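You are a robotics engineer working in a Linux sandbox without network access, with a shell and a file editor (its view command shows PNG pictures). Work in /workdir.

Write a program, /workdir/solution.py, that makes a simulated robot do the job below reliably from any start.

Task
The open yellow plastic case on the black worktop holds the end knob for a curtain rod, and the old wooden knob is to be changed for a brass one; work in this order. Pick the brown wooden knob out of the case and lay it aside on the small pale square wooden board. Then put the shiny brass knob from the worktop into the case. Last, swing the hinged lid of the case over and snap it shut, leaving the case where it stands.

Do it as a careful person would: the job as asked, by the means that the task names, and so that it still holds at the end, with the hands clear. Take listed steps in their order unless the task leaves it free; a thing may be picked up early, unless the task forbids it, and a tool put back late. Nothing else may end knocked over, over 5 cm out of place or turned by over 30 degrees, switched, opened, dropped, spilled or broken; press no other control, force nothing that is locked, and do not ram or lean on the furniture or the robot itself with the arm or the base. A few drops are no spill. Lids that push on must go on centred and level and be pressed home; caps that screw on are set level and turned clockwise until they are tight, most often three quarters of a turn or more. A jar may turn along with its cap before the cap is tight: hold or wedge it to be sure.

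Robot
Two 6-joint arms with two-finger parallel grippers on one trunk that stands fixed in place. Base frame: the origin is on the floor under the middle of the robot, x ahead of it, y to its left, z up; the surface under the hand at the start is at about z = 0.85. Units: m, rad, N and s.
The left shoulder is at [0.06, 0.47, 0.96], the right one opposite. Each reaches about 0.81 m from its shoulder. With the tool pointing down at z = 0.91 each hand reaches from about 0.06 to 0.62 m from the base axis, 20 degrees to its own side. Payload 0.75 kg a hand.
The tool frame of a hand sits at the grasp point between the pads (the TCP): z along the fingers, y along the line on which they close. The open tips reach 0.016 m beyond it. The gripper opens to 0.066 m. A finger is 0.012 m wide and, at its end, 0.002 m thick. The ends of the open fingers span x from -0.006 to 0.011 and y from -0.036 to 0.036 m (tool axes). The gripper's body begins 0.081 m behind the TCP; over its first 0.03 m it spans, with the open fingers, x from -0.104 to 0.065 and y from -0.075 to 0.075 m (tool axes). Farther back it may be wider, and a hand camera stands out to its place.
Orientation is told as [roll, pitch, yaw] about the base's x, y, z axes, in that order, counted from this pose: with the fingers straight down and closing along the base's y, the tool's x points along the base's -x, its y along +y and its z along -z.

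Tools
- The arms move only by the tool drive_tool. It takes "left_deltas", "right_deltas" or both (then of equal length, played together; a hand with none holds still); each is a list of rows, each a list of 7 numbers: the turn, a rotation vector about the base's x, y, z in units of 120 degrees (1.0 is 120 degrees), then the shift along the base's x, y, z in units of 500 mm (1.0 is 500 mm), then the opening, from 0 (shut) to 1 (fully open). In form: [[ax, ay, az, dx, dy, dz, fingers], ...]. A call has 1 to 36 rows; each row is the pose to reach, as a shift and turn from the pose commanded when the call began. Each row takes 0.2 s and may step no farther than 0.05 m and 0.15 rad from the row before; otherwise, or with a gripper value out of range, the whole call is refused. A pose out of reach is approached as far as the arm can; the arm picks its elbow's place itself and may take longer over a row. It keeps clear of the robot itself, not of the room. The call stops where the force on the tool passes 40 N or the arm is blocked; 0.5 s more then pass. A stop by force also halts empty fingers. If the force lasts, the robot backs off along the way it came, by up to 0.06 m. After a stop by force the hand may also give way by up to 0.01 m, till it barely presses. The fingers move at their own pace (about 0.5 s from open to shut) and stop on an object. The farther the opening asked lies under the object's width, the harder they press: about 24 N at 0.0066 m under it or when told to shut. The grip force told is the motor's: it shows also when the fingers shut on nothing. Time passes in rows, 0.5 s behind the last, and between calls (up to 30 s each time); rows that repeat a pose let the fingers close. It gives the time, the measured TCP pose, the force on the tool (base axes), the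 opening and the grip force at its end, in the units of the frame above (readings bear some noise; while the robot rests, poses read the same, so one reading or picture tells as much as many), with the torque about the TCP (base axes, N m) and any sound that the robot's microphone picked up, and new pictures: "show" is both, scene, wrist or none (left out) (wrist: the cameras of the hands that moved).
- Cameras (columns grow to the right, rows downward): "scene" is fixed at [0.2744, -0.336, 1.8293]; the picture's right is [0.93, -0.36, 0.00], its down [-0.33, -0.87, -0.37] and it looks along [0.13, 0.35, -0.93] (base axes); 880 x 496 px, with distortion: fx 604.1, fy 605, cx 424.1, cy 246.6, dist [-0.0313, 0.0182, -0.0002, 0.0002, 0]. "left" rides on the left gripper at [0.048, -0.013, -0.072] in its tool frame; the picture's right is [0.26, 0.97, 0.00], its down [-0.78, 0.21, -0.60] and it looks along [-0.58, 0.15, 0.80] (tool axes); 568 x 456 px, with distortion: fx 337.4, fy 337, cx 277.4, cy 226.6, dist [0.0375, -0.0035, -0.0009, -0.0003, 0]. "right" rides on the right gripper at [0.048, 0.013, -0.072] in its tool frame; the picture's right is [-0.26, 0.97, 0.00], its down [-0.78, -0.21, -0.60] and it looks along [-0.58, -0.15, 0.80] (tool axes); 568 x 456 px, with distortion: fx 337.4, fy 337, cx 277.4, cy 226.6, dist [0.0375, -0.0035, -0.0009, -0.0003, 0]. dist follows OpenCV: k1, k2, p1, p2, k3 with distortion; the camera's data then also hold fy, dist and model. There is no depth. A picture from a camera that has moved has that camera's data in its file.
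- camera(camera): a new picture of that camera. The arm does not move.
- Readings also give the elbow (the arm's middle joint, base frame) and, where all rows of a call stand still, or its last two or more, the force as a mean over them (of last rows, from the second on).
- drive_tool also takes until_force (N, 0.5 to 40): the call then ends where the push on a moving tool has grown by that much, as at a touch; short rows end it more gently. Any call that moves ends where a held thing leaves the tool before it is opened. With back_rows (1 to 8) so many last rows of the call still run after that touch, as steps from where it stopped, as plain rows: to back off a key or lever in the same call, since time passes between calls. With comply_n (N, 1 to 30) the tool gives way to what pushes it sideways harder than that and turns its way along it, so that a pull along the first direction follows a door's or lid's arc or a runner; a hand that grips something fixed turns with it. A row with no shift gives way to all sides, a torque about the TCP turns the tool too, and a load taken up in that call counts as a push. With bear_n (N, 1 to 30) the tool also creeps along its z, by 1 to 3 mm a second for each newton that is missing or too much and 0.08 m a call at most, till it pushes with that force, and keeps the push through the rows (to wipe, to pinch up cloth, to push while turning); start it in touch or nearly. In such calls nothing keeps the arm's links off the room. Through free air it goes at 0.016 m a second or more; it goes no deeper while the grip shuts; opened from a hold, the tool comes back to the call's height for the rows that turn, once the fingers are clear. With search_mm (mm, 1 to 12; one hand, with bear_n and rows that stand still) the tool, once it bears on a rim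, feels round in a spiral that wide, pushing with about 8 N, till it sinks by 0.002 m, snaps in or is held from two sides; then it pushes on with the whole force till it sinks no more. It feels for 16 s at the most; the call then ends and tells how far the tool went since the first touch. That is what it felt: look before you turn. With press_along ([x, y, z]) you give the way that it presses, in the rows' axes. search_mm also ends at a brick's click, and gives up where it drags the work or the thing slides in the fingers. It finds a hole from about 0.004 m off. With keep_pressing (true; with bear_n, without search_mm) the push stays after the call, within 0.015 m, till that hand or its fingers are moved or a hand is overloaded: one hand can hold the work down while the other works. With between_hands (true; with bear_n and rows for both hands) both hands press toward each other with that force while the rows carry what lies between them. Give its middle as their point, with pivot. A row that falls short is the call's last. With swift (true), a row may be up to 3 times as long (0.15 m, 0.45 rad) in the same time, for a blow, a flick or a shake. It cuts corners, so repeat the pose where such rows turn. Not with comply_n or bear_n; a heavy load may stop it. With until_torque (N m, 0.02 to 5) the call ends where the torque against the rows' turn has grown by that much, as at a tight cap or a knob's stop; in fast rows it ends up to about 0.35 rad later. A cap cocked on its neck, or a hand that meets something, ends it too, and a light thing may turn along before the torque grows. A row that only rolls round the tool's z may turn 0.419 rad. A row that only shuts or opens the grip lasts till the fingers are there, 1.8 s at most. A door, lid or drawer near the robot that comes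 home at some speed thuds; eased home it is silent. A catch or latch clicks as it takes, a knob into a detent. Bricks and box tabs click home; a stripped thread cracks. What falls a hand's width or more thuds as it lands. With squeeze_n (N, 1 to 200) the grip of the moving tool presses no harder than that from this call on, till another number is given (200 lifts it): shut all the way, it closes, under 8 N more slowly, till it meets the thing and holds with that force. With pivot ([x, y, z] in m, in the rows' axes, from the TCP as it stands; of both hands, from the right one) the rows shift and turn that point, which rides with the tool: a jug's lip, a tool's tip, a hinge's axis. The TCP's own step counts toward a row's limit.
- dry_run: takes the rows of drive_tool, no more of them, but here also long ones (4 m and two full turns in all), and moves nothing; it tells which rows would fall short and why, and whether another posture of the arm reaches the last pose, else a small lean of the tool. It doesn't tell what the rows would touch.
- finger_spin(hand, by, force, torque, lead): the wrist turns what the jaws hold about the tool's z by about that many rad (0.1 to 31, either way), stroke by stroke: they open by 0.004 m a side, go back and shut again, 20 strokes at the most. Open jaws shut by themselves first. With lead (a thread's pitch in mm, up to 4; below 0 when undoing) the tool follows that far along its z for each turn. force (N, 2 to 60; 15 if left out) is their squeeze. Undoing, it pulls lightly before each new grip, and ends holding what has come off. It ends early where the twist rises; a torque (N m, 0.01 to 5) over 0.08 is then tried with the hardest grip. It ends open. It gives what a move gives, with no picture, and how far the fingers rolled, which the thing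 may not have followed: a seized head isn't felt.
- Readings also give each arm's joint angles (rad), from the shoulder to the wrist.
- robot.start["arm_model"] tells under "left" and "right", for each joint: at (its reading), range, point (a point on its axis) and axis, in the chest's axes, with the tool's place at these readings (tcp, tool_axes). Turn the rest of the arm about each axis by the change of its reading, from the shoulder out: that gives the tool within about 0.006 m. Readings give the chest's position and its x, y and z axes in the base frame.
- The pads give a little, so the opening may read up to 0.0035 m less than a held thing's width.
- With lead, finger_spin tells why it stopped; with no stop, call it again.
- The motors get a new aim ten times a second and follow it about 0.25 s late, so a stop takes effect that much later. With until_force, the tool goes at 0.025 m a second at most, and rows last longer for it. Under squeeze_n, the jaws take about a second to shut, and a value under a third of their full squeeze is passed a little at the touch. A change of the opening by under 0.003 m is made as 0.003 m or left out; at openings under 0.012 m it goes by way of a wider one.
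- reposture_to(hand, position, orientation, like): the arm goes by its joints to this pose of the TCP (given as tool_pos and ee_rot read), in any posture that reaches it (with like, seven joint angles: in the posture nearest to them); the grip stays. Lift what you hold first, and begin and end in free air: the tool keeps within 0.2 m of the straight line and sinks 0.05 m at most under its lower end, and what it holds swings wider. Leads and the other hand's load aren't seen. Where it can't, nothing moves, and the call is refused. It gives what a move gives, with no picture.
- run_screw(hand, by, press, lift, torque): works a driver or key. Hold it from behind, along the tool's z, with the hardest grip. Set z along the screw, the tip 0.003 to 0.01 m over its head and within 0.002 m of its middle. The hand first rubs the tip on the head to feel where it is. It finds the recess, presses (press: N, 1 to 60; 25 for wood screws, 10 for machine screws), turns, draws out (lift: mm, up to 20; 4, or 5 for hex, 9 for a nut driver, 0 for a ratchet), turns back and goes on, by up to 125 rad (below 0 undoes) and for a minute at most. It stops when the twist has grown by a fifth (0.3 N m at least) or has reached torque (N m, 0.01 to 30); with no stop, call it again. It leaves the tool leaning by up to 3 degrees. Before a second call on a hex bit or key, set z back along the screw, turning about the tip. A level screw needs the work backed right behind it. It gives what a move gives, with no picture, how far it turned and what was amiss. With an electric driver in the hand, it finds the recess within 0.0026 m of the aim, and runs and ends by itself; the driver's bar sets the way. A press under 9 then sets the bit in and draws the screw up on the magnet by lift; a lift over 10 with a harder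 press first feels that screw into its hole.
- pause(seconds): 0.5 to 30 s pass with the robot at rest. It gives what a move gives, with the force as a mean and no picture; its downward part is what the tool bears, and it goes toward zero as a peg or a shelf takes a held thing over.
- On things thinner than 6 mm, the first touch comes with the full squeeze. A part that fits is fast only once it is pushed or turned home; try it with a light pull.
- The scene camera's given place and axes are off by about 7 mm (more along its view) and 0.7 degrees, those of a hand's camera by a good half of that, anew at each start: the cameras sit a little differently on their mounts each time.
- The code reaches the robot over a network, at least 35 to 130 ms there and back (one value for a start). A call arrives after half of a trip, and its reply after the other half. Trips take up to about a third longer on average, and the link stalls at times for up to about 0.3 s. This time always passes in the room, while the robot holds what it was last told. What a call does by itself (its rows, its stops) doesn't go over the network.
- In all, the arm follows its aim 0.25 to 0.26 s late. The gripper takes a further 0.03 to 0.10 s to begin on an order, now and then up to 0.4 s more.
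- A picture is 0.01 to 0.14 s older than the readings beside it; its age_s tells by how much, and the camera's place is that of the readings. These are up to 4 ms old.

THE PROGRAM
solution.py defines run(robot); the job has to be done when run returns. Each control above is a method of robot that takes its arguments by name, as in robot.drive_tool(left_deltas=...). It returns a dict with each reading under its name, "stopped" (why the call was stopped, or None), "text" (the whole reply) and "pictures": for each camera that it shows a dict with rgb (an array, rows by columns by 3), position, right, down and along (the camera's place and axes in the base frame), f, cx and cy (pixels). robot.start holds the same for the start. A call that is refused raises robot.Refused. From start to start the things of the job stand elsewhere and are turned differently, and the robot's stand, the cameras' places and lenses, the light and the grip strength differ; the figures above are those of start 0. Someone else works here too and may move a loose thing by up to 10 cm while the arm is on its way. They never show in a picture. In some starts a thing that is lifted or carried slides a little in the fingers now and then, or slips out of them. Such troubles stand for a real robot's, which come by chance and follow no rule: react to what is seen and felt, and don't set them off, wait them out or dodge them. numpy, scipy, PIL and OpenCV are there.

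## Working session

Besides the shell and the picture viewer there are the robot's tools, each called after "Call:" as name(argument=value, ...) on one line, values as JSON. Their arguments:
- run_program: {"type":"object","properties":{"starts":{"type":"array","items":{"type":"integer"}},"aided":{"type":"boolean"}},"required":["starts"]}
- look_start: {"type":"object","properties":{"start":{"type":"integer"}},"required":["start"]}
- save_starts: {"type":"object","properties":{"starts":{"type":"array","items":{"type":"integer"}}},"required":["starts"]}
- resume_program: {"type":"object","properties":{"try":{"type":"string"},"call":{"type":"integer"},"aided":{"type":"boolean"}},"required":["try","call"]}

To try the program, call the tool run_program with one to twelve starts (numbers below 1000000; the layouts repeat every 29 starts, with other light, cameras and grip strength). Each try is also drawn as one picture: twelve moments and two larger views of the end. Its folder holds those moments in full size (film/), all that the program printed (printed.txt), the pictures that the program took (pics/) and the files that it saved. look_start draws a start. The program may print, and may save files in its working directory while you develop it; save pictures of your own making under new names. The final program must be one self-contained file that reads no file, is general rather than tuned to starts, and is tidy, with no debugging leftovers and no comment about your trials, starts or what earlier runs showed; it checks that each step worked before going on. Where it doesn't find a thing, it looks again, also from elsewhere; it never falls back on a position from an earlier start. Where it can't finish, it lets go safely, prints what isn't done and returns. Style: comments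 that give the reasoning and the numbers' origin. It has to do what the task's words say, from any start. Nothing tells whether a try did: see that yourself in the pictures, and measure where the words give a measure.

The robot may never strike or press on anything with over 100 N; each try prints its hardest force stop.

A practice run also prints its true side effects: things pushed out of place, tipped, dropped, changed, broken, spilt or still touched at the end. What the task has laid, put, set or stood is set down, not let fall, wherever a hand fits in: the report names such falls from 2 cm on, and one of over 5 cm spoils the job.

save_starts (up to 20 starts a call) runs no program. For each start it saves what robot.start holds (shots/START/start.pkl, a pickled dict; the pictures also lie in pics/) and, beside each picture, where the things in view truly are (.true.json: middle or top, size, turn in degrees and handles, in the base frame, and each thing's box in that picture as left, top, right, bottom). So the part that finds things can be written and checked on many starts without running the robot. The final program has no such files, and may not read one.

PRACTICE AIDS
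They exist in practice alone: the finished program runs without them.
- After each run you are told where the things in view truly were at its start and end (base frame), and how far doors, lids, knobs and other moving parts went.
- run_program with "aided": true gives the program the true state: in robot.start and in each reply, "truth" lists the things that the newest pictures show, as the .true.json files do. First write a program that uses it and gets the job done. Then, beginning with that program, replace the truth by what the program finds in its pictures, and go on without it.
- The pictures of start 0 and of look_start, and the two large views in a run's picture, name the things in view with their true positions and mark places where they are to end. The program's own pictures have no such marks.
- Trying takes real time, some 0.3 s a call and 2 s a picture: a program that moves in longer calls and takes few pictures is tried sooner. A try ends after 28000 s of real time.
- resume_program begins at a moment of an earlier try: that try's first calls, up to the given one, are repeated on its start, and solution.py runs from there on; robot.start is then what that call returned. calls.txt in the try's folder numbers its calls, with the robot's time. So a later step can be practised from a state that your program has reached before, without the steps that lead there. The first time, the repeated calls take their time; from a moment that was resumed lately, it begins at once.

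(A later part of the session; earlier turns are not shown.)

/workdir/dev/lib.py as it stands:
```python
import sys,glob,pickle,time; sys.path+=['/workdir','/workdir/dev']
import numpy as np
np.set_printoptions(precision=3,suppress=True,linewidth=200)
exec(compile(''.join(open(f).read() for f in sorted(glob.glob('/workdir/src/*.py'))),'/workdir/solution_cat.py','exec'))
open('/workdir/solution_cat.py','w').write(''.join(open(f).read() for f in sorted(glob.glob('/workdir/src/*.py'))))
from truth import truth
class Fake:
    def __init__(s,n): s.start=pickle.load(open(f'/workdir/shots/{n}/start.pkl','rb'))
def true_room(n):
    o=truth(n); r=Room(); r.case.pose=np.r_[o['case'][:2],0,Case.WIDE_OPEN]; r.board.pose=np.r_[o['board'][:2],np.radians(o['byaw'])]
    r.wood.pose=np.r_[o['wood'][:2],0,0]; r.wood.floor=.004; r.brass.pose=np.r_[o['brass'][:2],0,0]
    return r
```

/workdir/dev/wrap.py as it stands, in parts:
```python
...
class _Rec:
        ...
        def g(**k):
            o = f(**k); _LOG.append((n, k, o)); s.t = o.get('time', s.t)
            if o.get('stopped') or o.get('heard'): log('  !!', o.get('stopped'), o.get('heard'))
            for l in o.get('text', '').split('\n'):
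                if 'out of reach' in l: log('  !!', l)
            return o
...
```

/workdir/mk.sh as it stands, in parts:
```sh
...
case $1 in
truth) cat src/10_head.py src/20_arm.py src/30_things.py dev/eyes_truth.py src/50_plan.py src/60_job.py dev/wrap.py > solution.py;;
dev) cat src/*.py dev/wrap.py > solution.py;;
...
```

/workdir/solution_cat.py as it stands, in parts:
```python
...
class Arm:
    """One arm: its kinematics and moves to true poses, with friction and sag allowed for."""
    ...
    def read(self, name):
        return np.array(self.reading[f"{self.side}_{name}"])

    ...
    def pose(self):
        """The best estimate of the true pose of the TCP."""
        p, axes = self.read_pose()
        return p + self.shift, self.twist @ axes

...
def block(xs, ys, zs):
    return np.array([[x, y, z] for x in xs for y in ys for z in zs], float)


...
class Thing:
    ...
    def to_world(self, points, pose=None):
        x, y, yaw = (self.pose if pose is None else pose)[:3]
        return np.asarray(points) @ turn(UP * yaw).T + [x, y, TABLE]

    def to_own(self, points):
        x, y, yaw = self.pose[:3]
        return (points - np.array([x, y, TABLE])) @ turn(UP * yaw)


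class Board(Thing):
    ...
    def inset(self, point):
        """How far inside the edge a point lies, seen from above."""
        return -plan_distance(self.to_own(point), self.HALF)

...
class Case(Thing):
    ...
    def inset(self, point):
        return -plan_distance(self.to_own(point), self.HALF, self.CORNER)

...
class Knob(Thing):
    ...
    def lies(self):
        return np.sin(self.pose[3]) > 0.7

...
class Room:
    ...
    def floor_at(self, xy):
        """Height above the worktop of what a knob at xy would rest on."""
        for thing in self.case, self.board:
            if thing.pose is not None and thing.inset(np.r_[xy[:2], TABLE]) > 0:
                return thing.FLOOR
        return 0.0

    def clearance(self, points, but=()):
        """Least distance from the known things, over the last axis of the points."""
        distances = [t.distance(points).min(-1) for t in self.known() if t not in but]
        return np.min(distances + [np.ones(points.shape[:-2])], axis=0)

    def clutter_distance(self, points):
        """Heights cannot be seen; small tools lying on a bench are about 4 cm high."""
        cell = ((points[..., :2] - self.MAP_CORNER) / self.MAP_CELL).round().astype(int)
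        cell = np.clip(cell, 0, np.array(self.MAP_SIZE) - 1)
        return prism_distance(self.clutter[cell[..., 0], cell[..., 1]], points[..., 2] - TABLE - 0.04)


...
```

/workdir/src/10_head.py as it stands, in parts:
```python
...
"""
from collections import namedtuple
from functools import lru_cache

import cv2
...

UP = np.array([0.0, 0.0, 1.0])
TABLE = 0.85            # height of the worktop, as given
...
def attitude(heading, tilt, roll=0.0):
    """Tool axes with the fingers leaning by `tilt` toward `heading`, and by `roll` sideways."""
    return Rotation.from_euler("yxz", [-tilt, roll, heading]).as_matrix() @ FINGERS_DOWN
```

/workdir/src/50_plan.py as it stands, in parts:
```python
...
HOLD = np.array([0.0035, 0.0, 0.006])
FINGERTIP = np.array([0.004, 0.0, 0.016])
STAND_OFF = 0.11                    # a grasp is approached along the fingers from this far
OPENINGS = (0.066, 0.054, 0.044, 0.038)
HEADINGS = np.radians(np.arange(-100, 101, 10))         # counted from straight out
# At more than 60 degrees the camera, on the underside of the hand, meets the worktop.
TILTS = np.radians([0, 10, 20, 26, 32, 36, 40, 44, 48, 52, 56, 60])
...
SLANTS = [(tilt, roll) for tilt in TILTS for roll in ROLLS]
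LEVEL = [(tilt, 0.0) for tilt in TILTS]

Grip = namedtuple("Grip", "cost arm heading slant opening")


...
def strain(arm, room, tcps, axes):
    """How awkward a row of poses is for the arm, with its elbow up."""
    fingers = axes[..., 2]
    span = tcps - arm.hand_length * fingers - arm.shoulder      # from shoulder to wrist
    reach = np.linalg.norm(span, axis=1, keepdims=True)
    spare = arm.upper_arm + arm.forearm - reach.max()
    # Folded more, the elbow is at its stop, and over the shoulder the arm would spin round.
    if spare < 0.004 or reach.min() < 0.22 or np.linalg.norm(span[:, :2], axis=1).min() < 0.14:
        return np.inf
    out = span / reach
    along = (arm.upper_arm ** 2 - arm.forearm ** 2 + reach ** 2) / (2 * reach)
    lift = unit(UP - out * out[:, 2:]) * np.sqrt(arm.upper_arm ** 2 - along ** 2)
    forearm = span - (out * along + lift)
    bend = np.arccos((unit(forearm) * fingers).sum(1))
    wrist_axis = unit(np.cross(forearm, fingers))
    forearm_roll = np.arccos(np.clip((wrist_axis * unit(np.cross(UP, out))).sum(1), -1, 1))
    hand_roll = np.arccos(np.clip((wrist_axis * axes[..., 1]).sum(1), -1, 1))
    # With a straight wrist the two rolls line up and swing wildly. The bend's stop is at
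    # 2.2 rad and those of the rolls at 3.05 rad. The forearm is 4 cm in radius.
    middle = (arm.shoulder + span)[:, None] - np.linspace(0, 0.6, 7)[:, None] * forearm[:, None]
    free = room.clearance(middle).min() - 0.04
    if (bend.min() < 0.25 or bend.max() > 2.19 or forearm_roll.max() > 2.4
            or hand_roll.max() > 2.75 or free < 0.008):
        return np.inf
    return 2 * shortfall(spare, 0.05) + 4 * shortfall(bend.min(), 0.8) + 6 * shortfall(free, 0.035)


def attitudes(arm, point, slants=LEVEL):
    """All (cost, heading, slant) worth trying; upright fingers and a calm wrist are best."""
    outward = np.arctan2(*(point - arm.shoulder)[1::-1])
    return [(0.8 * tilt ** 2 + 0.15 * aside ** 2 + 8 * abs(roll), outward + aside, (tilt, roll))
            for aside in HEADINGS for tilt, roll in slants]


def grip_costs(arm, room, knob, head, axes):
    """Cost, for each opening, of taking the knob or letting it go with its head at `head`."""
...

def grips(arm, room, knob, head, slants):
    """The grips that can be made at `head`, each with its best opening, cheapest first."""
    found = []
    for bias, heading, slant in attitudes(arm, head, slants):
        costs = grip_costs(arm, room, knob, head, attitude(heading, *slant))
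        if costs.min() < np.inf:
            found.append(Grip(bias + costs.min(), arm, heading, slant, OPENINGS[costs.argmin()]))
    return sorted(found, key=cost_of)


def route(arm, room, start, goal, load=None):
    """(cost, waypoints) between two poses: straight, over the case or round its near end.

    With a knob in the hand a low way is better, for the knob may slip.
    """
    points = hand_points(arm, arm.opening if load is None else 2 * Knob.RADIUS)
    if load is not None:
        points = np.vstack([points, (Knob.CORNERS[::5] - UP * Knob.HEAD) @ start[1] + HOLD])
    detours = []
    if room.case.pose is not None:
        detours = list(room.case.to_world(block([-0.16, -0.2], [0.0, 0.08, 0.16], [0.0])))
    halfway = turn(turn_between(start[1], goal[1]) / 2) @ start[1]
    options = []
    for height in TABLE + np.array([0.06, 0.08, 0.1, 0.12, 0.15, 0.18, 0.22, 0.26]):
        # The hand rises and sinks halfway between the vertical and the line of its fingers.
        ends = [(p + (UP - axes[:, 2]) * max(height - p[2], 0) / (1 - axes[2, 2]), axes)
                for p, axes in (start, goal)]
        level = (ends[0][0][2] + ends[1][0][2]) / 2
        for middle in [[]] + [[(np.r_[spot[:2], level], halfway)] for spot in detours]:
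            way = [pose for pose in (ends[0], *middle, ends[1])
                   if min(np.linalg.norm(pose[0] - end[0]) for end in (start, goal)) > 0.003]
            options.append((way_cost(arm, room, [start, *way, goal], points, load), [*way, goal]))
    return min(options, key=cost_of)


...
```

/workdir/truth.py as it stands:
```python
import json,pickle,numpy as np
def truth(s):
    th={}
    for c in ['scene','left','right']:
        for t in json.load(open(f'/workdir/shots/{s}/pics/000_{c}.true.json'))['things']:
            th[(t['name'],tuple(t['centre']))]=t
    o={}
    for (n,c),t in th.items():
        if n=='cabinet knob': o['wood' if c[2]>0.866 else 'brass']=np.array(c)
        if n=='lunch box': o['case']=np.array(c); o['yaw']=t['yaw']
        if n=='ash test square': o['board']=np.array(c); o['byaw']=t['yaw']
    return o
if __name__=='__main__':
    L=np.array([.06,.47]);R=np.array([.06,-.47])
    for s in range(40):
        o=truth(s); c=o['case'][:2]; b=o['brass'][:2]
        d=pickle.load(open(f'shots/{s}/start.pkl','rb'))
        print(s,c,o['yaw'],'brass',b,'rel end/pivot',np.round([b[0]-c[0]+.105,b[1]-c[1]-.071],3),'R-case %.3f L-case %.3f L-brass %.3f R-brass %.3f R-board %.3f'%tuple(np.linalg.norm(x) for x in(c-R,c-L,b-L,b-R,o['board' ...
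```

View /tmp/m8.jpg

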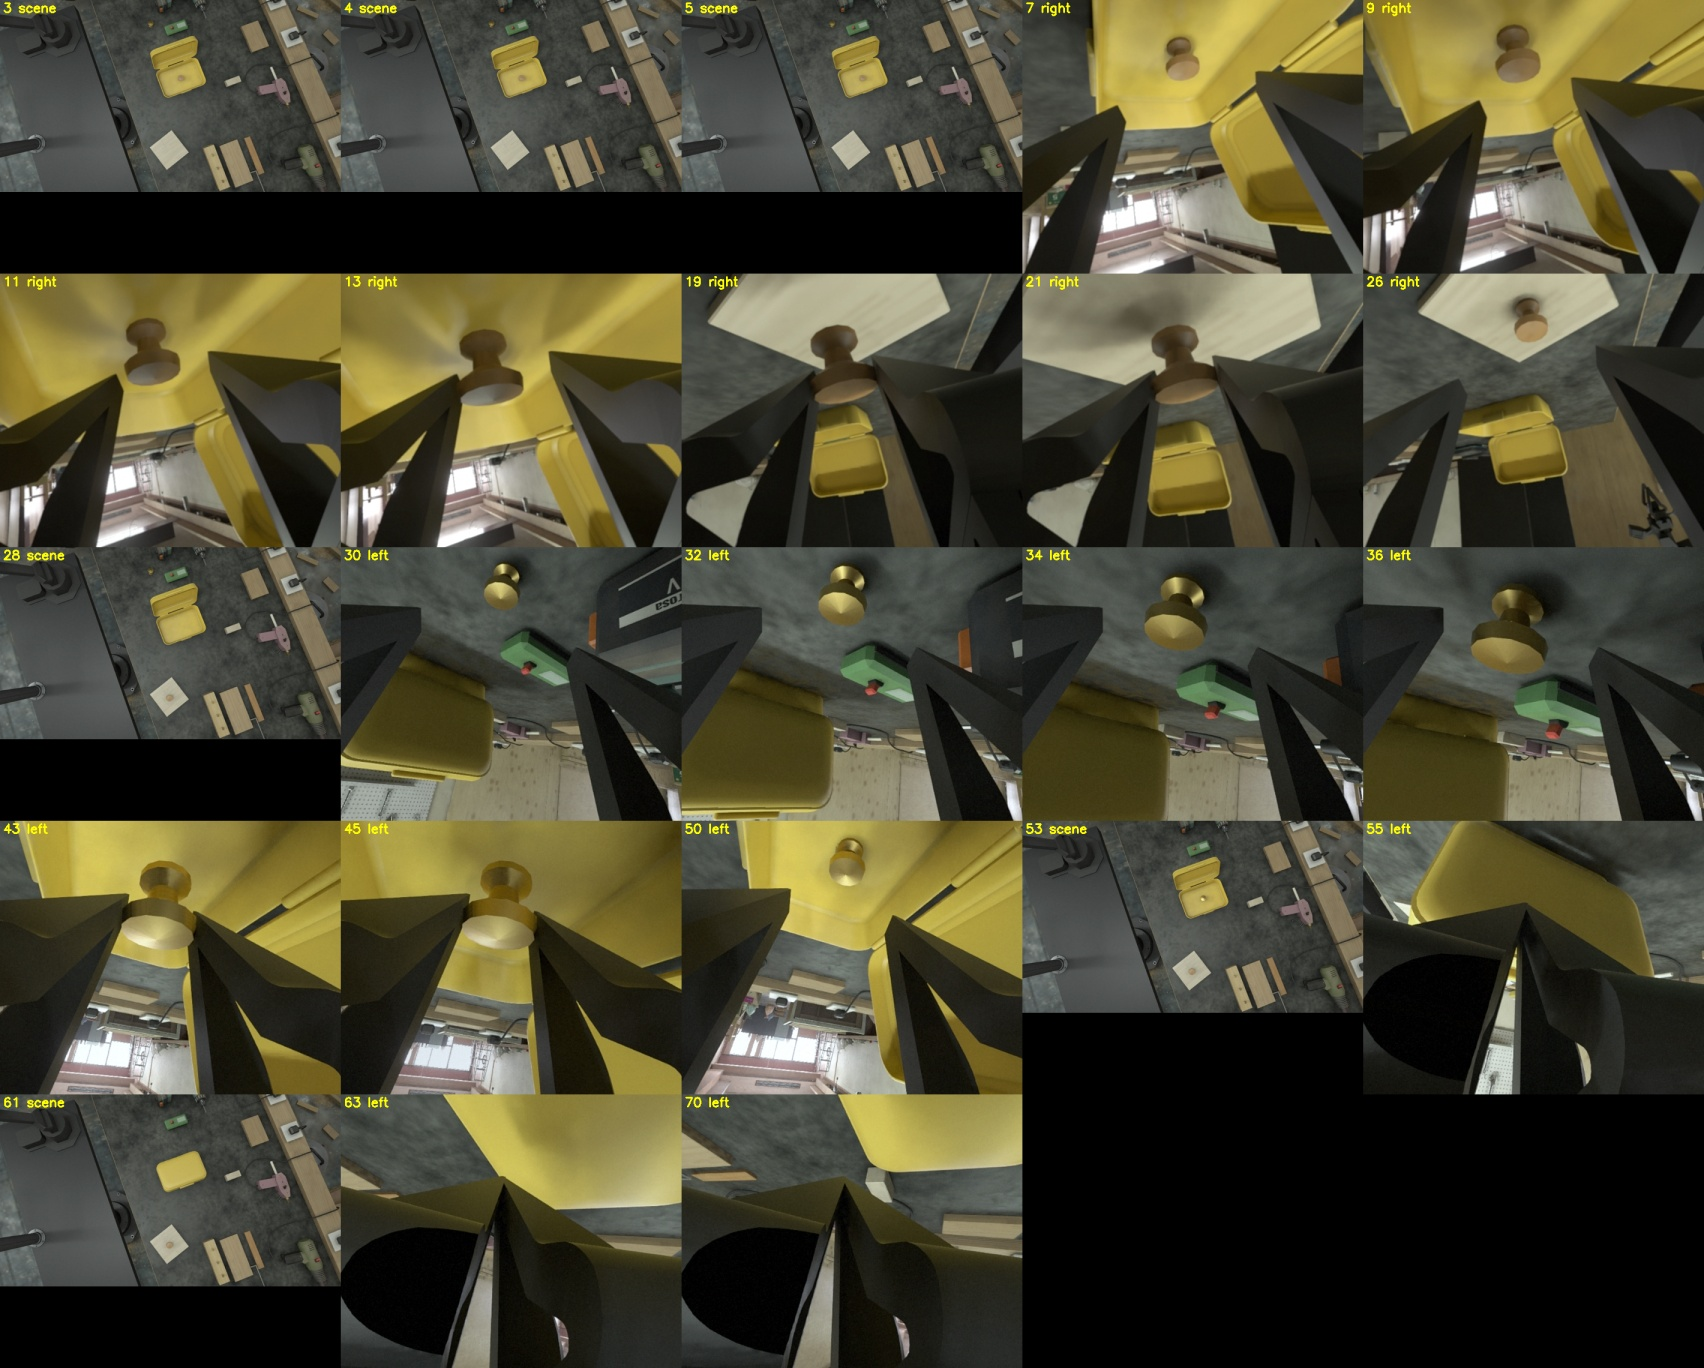

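View /tmp/m28.jpg

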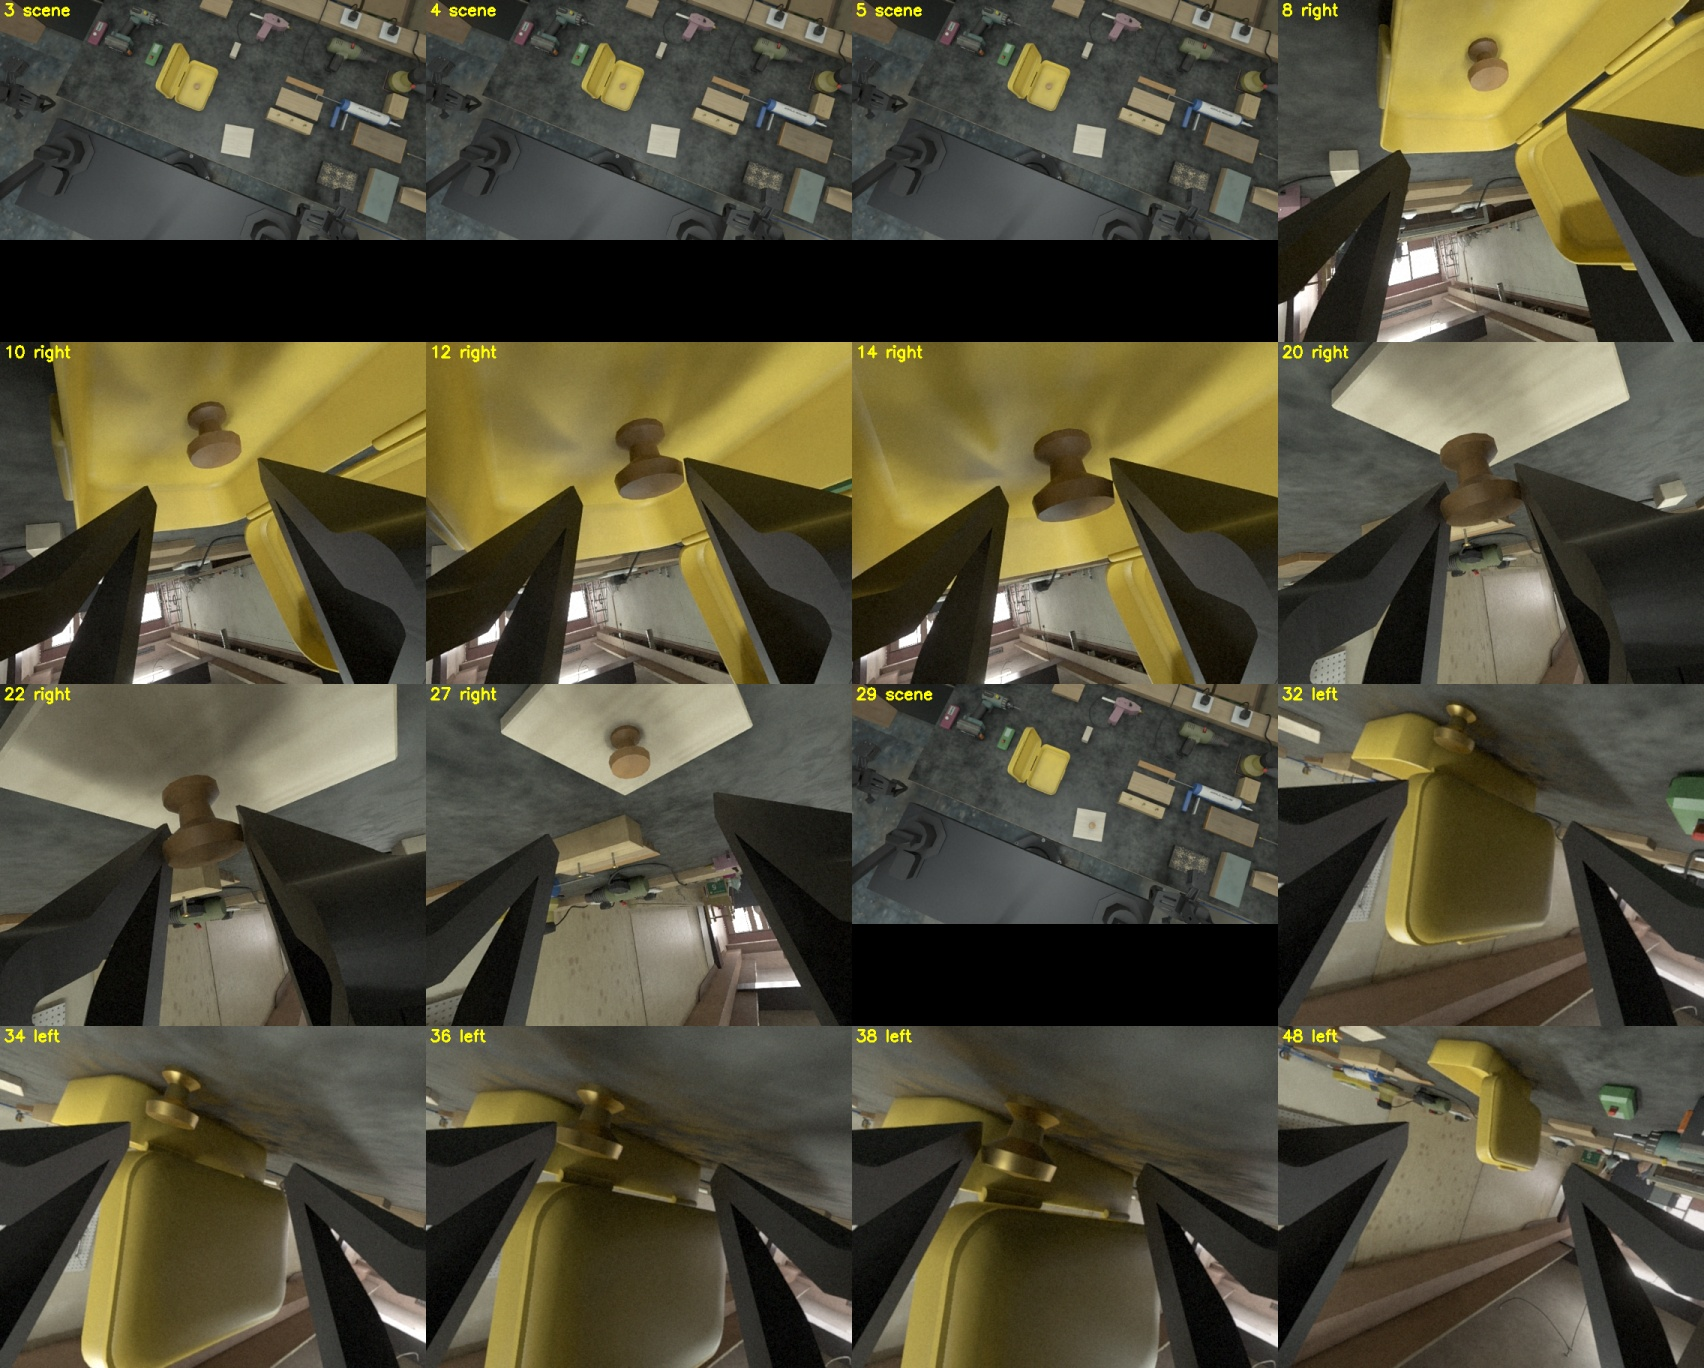

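```bash
cd /workdir; cp -r src /tmp/src_bak1; python3 - <<'E'
import re
s=open('src/50_plan.py').read()
s=s.replace('''STAND_OFF = 0.11                    # a grasp is approached along the fingers from this far
''','''STAND_OFF = 0.11                    # a grasp is approached along the fingers from this far
LIFT = 0.075                        # a carry begins and ends this far back along the fingers
''')
s=s.replace('''Grip = namedtuple("Grip", "cost arm heading slant opening")
''','''# A place is a spot in the own frame of the thing it is `on`, so it moves with that thing.
Place = namedtuple("Place", "cost on spot")
Grip = namedtuple("Grip", "cost arm heading slant opening place")
''')
s=s.replace('''    span = tcps - arm.hand_length * fingers - arm.shoulder      # from shoulder to wrist
''','''    shoulder = arm.shoulder + arm.shift
    span = tcps - arm.hand_length * fingers - shoulder          # from shoulder to wrist
''')
s=s.replace('''middle = (arm.shoulder + span)[:, None]''','''middle = (shoulder + span)[:, None]''')
a=s.index('def grips(arm'); b=s.index('def route(')
s=s[:a]+'''def head_at(room, knob, place):
    """Where the knob's head is when it rests on a place."""
    point = place.on.to_world(place.spot)
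    return np.r_[point[:2], knob.head()[2] - knob.floor + room.floor_at(point)]


def grip_pose(room, knob, grip, back=0.0):
    axes = attitude(grip.heading, *grip.slant)
    return head_at(room, knob, grip.place) - axes @ HOLD - back * axes[:, 2], axes


def present_cost(room, knob, grip):
    """The cost of a grip that was planned earlier, with things where they are now."""
    costs = grip_costs(grip.arm, room, knob, head_at(room, knob, grip.place),
                       attitude(grip.heading, *grip.slant))
    return costs[OPENINGS.index(grip.opening)]


def grips(arms, room, knob, places, slants):
    """The grips that can be made at the places, each with its best opening, cheapest first."""
    found = []
    for arm, place in product(arms, places):
        head = head_at(room, knob, place)
        for bias, heading, slant in attitudes(arm, head, slants):
            if place.on is knob and knob.lies():
                # A lying knob squirts out unless the pads meet it across or along its axis.
                skew = heading - knob.pose[2]
                bias += 4 * np.sin(2 * skew) ** 2 + np.sin(skew) ** 2
            costs = grip_costs(arm, room, knob, head, attitude(heading, *slant))
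            if costs.min() < np.inf:
                found.append(Grip(place.cost + bias + costs.min(), arm, heading, slant,
                                  OPENINGS[costs.argmin()], place))
    return sorted(found, key=cost_of)


'''+s[b:]
s=s.replace('''np.array([0.06, 0.08, 0.1, 0.12, 0.15, 0.18, 0.22, 0.26])''','''np.array([0.26, 0.22, 0.18, 0.15, 0.12, 0.1, 0.08])''')
s=s.rstrip('\n')+'''


def places_on(goal):
    """The middle of the board; that of the case or, for want of reach, a spot nearer by."""
    toward = goal.to_own(goal.to_world(ORIGIN) - [1.0, 0.0, 0.0])
    offsets = (0.0, 0.02, 0.035) if isinstance(goal, Case) else (0.0, 0.015)
    return [Place(30 * offset, goal, toward * offset) for offset in offsets]


def stopovers(room, knob):
    """Free places on the worktop round the near half of the case, which both hands reach."""
    spots = np.vstack([block([-0.18], np.linspace(-0.1, 0.2, 6), [0.0]),
                       block([-0.1], [-0.14, 0.22], [0.0])])
    return [Place(0.0, room.case, spot) for spot, point in zip(spots, room.case.to_world(spots))
            if room.clearance(point[None], [knob]) > 0.05 and room.clutter_distance(point) > 0.04
            and np.linalg.norm(knob.head() - point) > 0.05]


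def pairs(takes, puts):
    """(cost, take, put), cheapest first; with the same tilt at both ends a knob stays upright."""
    return sorted(((take.cost + put.cost + 0.3 * abs(take.heading - put.heading), take, put)
                   for take, put in product(takes, puts)
                   if take.arm is put.arm and take.slant[0] == put.slant[0]), key=cost_of)


def cheapest_carry(room, knob, takes, puts, start=None):
    """(cost, take, put) with the way between them counted in, from `start` if under way."""
    best, tried = (np.inf, None, None), Counter()
    for cost, take, put in pairs(takes, puts):
        # No way costs less than 1.5. Grips that are alike mostly fail alike, so few are tried.
        kind = take.arm, take.slant[0], put.place.spot.tobytes()
        if cost + 1.5 > best[0] or sum(tried.values()) == 40:
            break
        if tried[kind] < 3:
            tried[kind] += 1
            cost += route(take.arm, room, start or grip_pose(room, knob, take, LIFT),
                          grip_pose(room, knob, put, LIFT), knob)[0]
            best = min(best, (cost, take, put), key=cost_of)
    return best


def plan_transfer(arms, room, knob, goal):
    """The best (cost, take, put) toward the goal.

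    Where no one grip has the room and the reach at both ends, the knob is first set down on
    the worktop and gripped anew.
    """
    takes = grips(arms, room, knob, [Place(0.0, knob, ORIGIN)], SLANTS)
    puts = grips(arms, room, knob, places_on(goal), LEVEL)
    best = cheapest_carry(room, knob, takes, puts)
    if takes and puts and best[0] > takes[0].cost + puts[0].cost + STOPOVER + 3:
        halts = []
        for place in stopovers(room, knob):
            there = grips(arms, room, knob, [place], LEVEL)
            onward = min(pairs(there, puts), key=cost_of, default=[np.inf])[0] + STOPOVER
            halts += [grip._replace(cost=grip.cost + onward) for grip in there if onward < np.inf]
        best = min(best, cheapest_carry(room, knob, takes, halts), key=cost_of)
    return best
'''
s=s.replace('''LEVEL = [(tilt, 0.0) for tilt in TILTS]
''','''LEVEL = [(tilt, 0.0) for tilt in TILTS]
STOPOVER = 5.0                      # the cost of a second carry and of gripping once more
''')
open('src/50_plan.py','w').write(s)
h=open('src/10_head.py').read()
h=h.replace('from collections import namedtuple\nfrom functools import lru_cache\n','from collections import Counter, namedtuple\nfrom functools import lru_cache\nfrom itertools import product\n')
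h=h.replace('UP = np.array([0.0, 0.0, 1.0])','ORIGIN, UP = np.zeros(3), np.array([0.0, 0.0, 1.0])')
open('src/10_head.py','w').write(h)
E
cat > dev/p1.py <<'E'
from lib import *
def show(tag,b,t):
    c,a,p=b
    if a is None: print(tag,'NONE %.1fs'%t); return
    print(tag,'%.1f'%c,a.arm.side,'take %.1f h%.0f t%.0f r%.0f o%.0f'%(a.cost,*np.degrees([a.heading,*a.slant]),a.opening*1e3),'| put %.1f h%.0f o%.0f'%(p.cost,np.degrees(p.heading),p.opening*1e3),p.place.spot[:2],'%.1fs'%t,flush=True)
for n in map(int,sys.argv[1:]):
    f=Fake(n); arms=[Arm(f,'left'),Arm(f,'right')]; r=true_room(n)
    for k,g in((r.wood,r.board),(r.brass,r.case)):
        for leg in range(3):
            t=time.time(); b=plan_transfer(arms,r,k,g); show('%d %s'%(n,k.name[:5]),b,time.time()-t)
            if b[1] is None: break
            h=head_at(r,k,b[2].place); k.pose[:2]=h[:2]; k.floor=r.floor_at(h)
            if g.inset(h)>0: break
E
cd dev; (python3 p1.py $(seq 0 14) > /tmp/a.txt & python3 p1.py $(seq 15 28) > /tmp/b.txt; wait); cat /tmp/a.txt /tmp/b.txt
```

```text
0 woode 1.9 right take 0.1 h64 t20 r0 o66 | put 0.2 h60 o66 [0. 0.] 5.5s
0 brass 6.7 left take 0.0 h-27 t10 r0 o66 | put 5.3 h-29 o66 [-0.18  0.08] 19.4s
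0 brass 1.7 right take 0.1 h63 t20 r0 o66 | put 0.1 h64 o66 [-0.  0.] 8.0s
1 woode 2.3 right take 0.4 h67 t26 r0 o66 | put 0.3 h72 o66 [0. 0.] 5.7s
1 brass 5.3 left take 0.5 h8 t32 r0 o66 | put 2.0 h3 o66 [-0.  0.] 8.7s
2 woode 2.6 right take 0.4 h67 t26 r0 o66 | put 0.3 h90 o66 [-0.  0.] 7.8s
2 brass 2.1 right take 0.2 h73 t26 r0 o66 | put 0.4 h67 o66 [-0.  0.] 8.9s
3 woode 2.5 right take 0.4 h67 t26 r0 o66 | put 0.3 h80 o66 [-0.  0.] 6.0s
3 brass 4.8 left take 0.4 h9 t32 r0 o66 | put 2.0 h3 o66 [-0.  0.] 9.7s
4 woode 2.2 right take 0.4 h67 t26 r0 o66 | put 0.2 h63 o66 [-0. -0.] 5.1s
4 brass 2.8 right take 0.4 h71 t32 r0 o66 | put 0.6 h77 o66 [-0.  0.] 9.1s
5 woode 2.3 right take 0.4 h67 t26 r0 o66 | put 0.3 h83 o66 [ 0. -0.] 6.5s
5 brass 5.4 left take 0.6 h9 t32 r0 o66 | put 2.0 h3 o66 [-0.  0.] 9.5s
6 woode 3.8 right take 1.8 h70 t32 r0 o66 | put 0.3 h78 o66 [ 0. -0.] 5.6s
6 brass 3.2 left take 0.3 h26 t26 r0 o66 | put 0.8 h6 o66 [-0.  0.] 10.3s
7 woode 4.0 right take 1.8 h70 t32 r0 o66 | put 0.4 h94 o66 [-0.  0.] 6.4s
7 brass 5.2 left take 1.2 h-103 t32 r0 o66 | put 1.0 h6 o54 [-0.  0.] 7.8s
8 woode 8.8 right take 6.1 h77 t44 r0 o66 | put 0.6 h85 o66 [ 0. -0.] 6.2s
8 brass 4.7 left take 0.4 h26 t32 r0 o66 | put 1.6 h-1 o66 [-0.  0.] 10.7s
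9 woode 2.0 right take 0.2 h40 t10 r0 o66 | put 0.0 h35 o66 [-0.  0.] 5.8s
9 brass 6.5 right take 2.2 h41 t40 r0 o66 | put 0.9 h90 o66 [-0.  0.] 12.4s
10 woode 2.4 right take 0.4 h67 t26 r0 o66 | put 0.3 h82 o66 [0. 0.] 5.3s
10 brass 4.8 left take 0.4 h5 t32 r0 o66 | put 2.0 h3 o66 [-0.  0.] 9.7s
11 woode 2.6 right take 0.4 h67 t26 r0 o66 | put 0.3 h84 o66 [ 0. -0.] 6.8s
11 brass 5.0 left take 0.4 h12 t32 r0 o66 | put 2.0 h3 o66 [-0.  0.] 9.1s
12 woode 2.2 right take 0.1 h64 t20 r0 o66 | put 0.2 h67 o66 [-0.  0.] 6.9s
12 brass 6.9 left take 0.0 h-29 t10 r0 o66 | put 5.3 h-29 o66 [-0.18  0.08] 25.6s
12 brass 1.7 right take 0.1 h63 t20 r0 o66 | put 0.1 h64 o66 [-0.  0.] 8.3s
13 woode 2.3 right take 0.4 h67 t26 r0 o66 | put 0.2 h74 o66 [ 0. -0.] 5.2s
13 brass 5.6 left take 0.7 h1 t32 r0 o66 | put 2.0 h3 o66 [-0.  0.] 10.0s
14 woode 2.6 right take 0.4 h67 t26 r0 o66 | put 0.3 h78 o66 [-0.  0.] 6.5s
14 brass 6.6 right take 1.4 h11 t44 r0 o66 | put 1.8 h87 o66 [-0.  0.] 12.3s
15 woode 2.0 right take 0.1 h64 t20 r0 o66 | put 0.2 h72 o66 [-0.  0.] 6.6s
15 brass 2.1 right take 0.3 h45 t20 r0 o66 | put 0.1 h54 o66 [-0.  0.] 8.7s
16 woode 2.6 right take 0.4 h67 t26 r0 o66 | put 0.3 h97 o66 [0. 0.] 6.5s
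16 brass 5.4 left take 0.8 h-4 t32 r0 o66 | put 2.0 h3 o66 [-0.  0.] 9.1s
17 woode 2.2 right take 0.1 h64 t20 r0 o66 | put 0.2 h69 o66 [0. 0.] 6.1s
17 brass 10.9 left take 3.4 h-88 t56 r0 o66 | put 6.3 h-96 o66 [-0.18  0.14] 20.8s
17 brass 2.0 right take 0.2 h45 t20 r0 o66 | put 0.1 h54 o66 [-0.  0.] 8.9s
18 woode 4.4 right take 2.0 h74 t32 r0 o66 | put 0.4 h96 o66 [ 0. -0.] 4.7s
18 brass 7.1 left take 0.5 h18 t40 r0 o66 | put 4.2 h4 o54 [-0.035  0.   ] 10.1s
19 woode 2.6 right take 0.4 h67 t26 r0 o66 | put 0.3 h72 o66 [0. 0.] 7.3s
19 brass 4.9 left take 0.4 h5 t32 r0 o66 | put 2.0 h3 o66 [-0.  0.] 8.9s
20 woode 1.8 right take 0.1 h54 t20 r0 o66 | put 0.1 h53 o66 [0. 0.] 5.5s
20 brass 6.8 left take 0.0 h-28 t10 r0 o66 | put 5.3 h-29 o66 [-0.18  0.08] 21.8s
20 brass 1.7 right take 0.1 h63 t20 r0 o66 | put 0.1 h64 o66 [-0.  0.] 7.9s
21 woode 4.3 right take 2.0 h74 t32 r0 o66 | put 0.4 h68 o66 [ 0. -0.] 4.5s
21 brass 4.4 right take 0.9 h65 t32 r0 o66 | put 1.8 h75 o66 [-0.02  0.  ] 9.7s
22 woode 3.0 left take 0.8 h-4 t26 r0 o66 | put 0.3 h-56 o66 [-0. -0.] 6.7s
22 brass 2.9 left take 0.3 h8 t26 r0 o66 | put 0.8 h6 o66 [-0.  0.] 8.0s
23 woode 2.5 right take 0.4 h67 t26 r0 o66 | put 0.3 h91 o66 [0. 0.] 5.3s
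23 brass 2.1 right take 0.2 h65 t26 r0 o66 | put 0.4 h67 o66 [-0.  0.] 8.5s
24 woode 1.9 right take 0.1 h64 t20 r0 o66 | put 0.2 h63 o66 [ 0. -0.] 5.7s
24 brass 3.5 right take 0.9 h80 t36 r0 o66 | put 0.5 h94 o66 [-0.  0.] 10.3s
25 woode 4.2 right take 1.8 h70 t32 r0 o66 | put 0.4 h98 o66 [-0.  0.] 7.3s
25 brass 3.0 left take 0.3 h12 t26 r0 o66 | put 0.8 h6 o66 [-0.  0.] 7.6s
26 woode 2.1 right take 0.1 h64 t20 r0 o66 | put 0.2 h67 o66 [-0.  0.] 6.5s
26 brass 6.9 right take 2.7 h33 t40 r0 o66 | put 0.9 h94 o66 [-0.  0.] 12.4s
27 woode 2.6 right take 0.4 h67 t26 r0 o66 | put 0.3 h72 o66 [-0.  0.] 6.6s
27 brass 4.9 left take 0.5 h4 t32 r0 o66 | put 2.0 h3 o66 [-0.  0.] 8.6s
28 woode 8.7 right take 6.1 h77 t44 r0 o66 | put 0.6 h88 o66 [-0. -0.] 5.7s
28 brass 13.4 left take 2.8 h-58 t60 r0 o66 | put 9.2 h-72 o66 [-0.18  0.14] 16.8s
28 brass 4.1 left take 0.4 h8 t32 r0 o66 | put 1.6 h-1 o66 [-0.  0.] 6.3s
```

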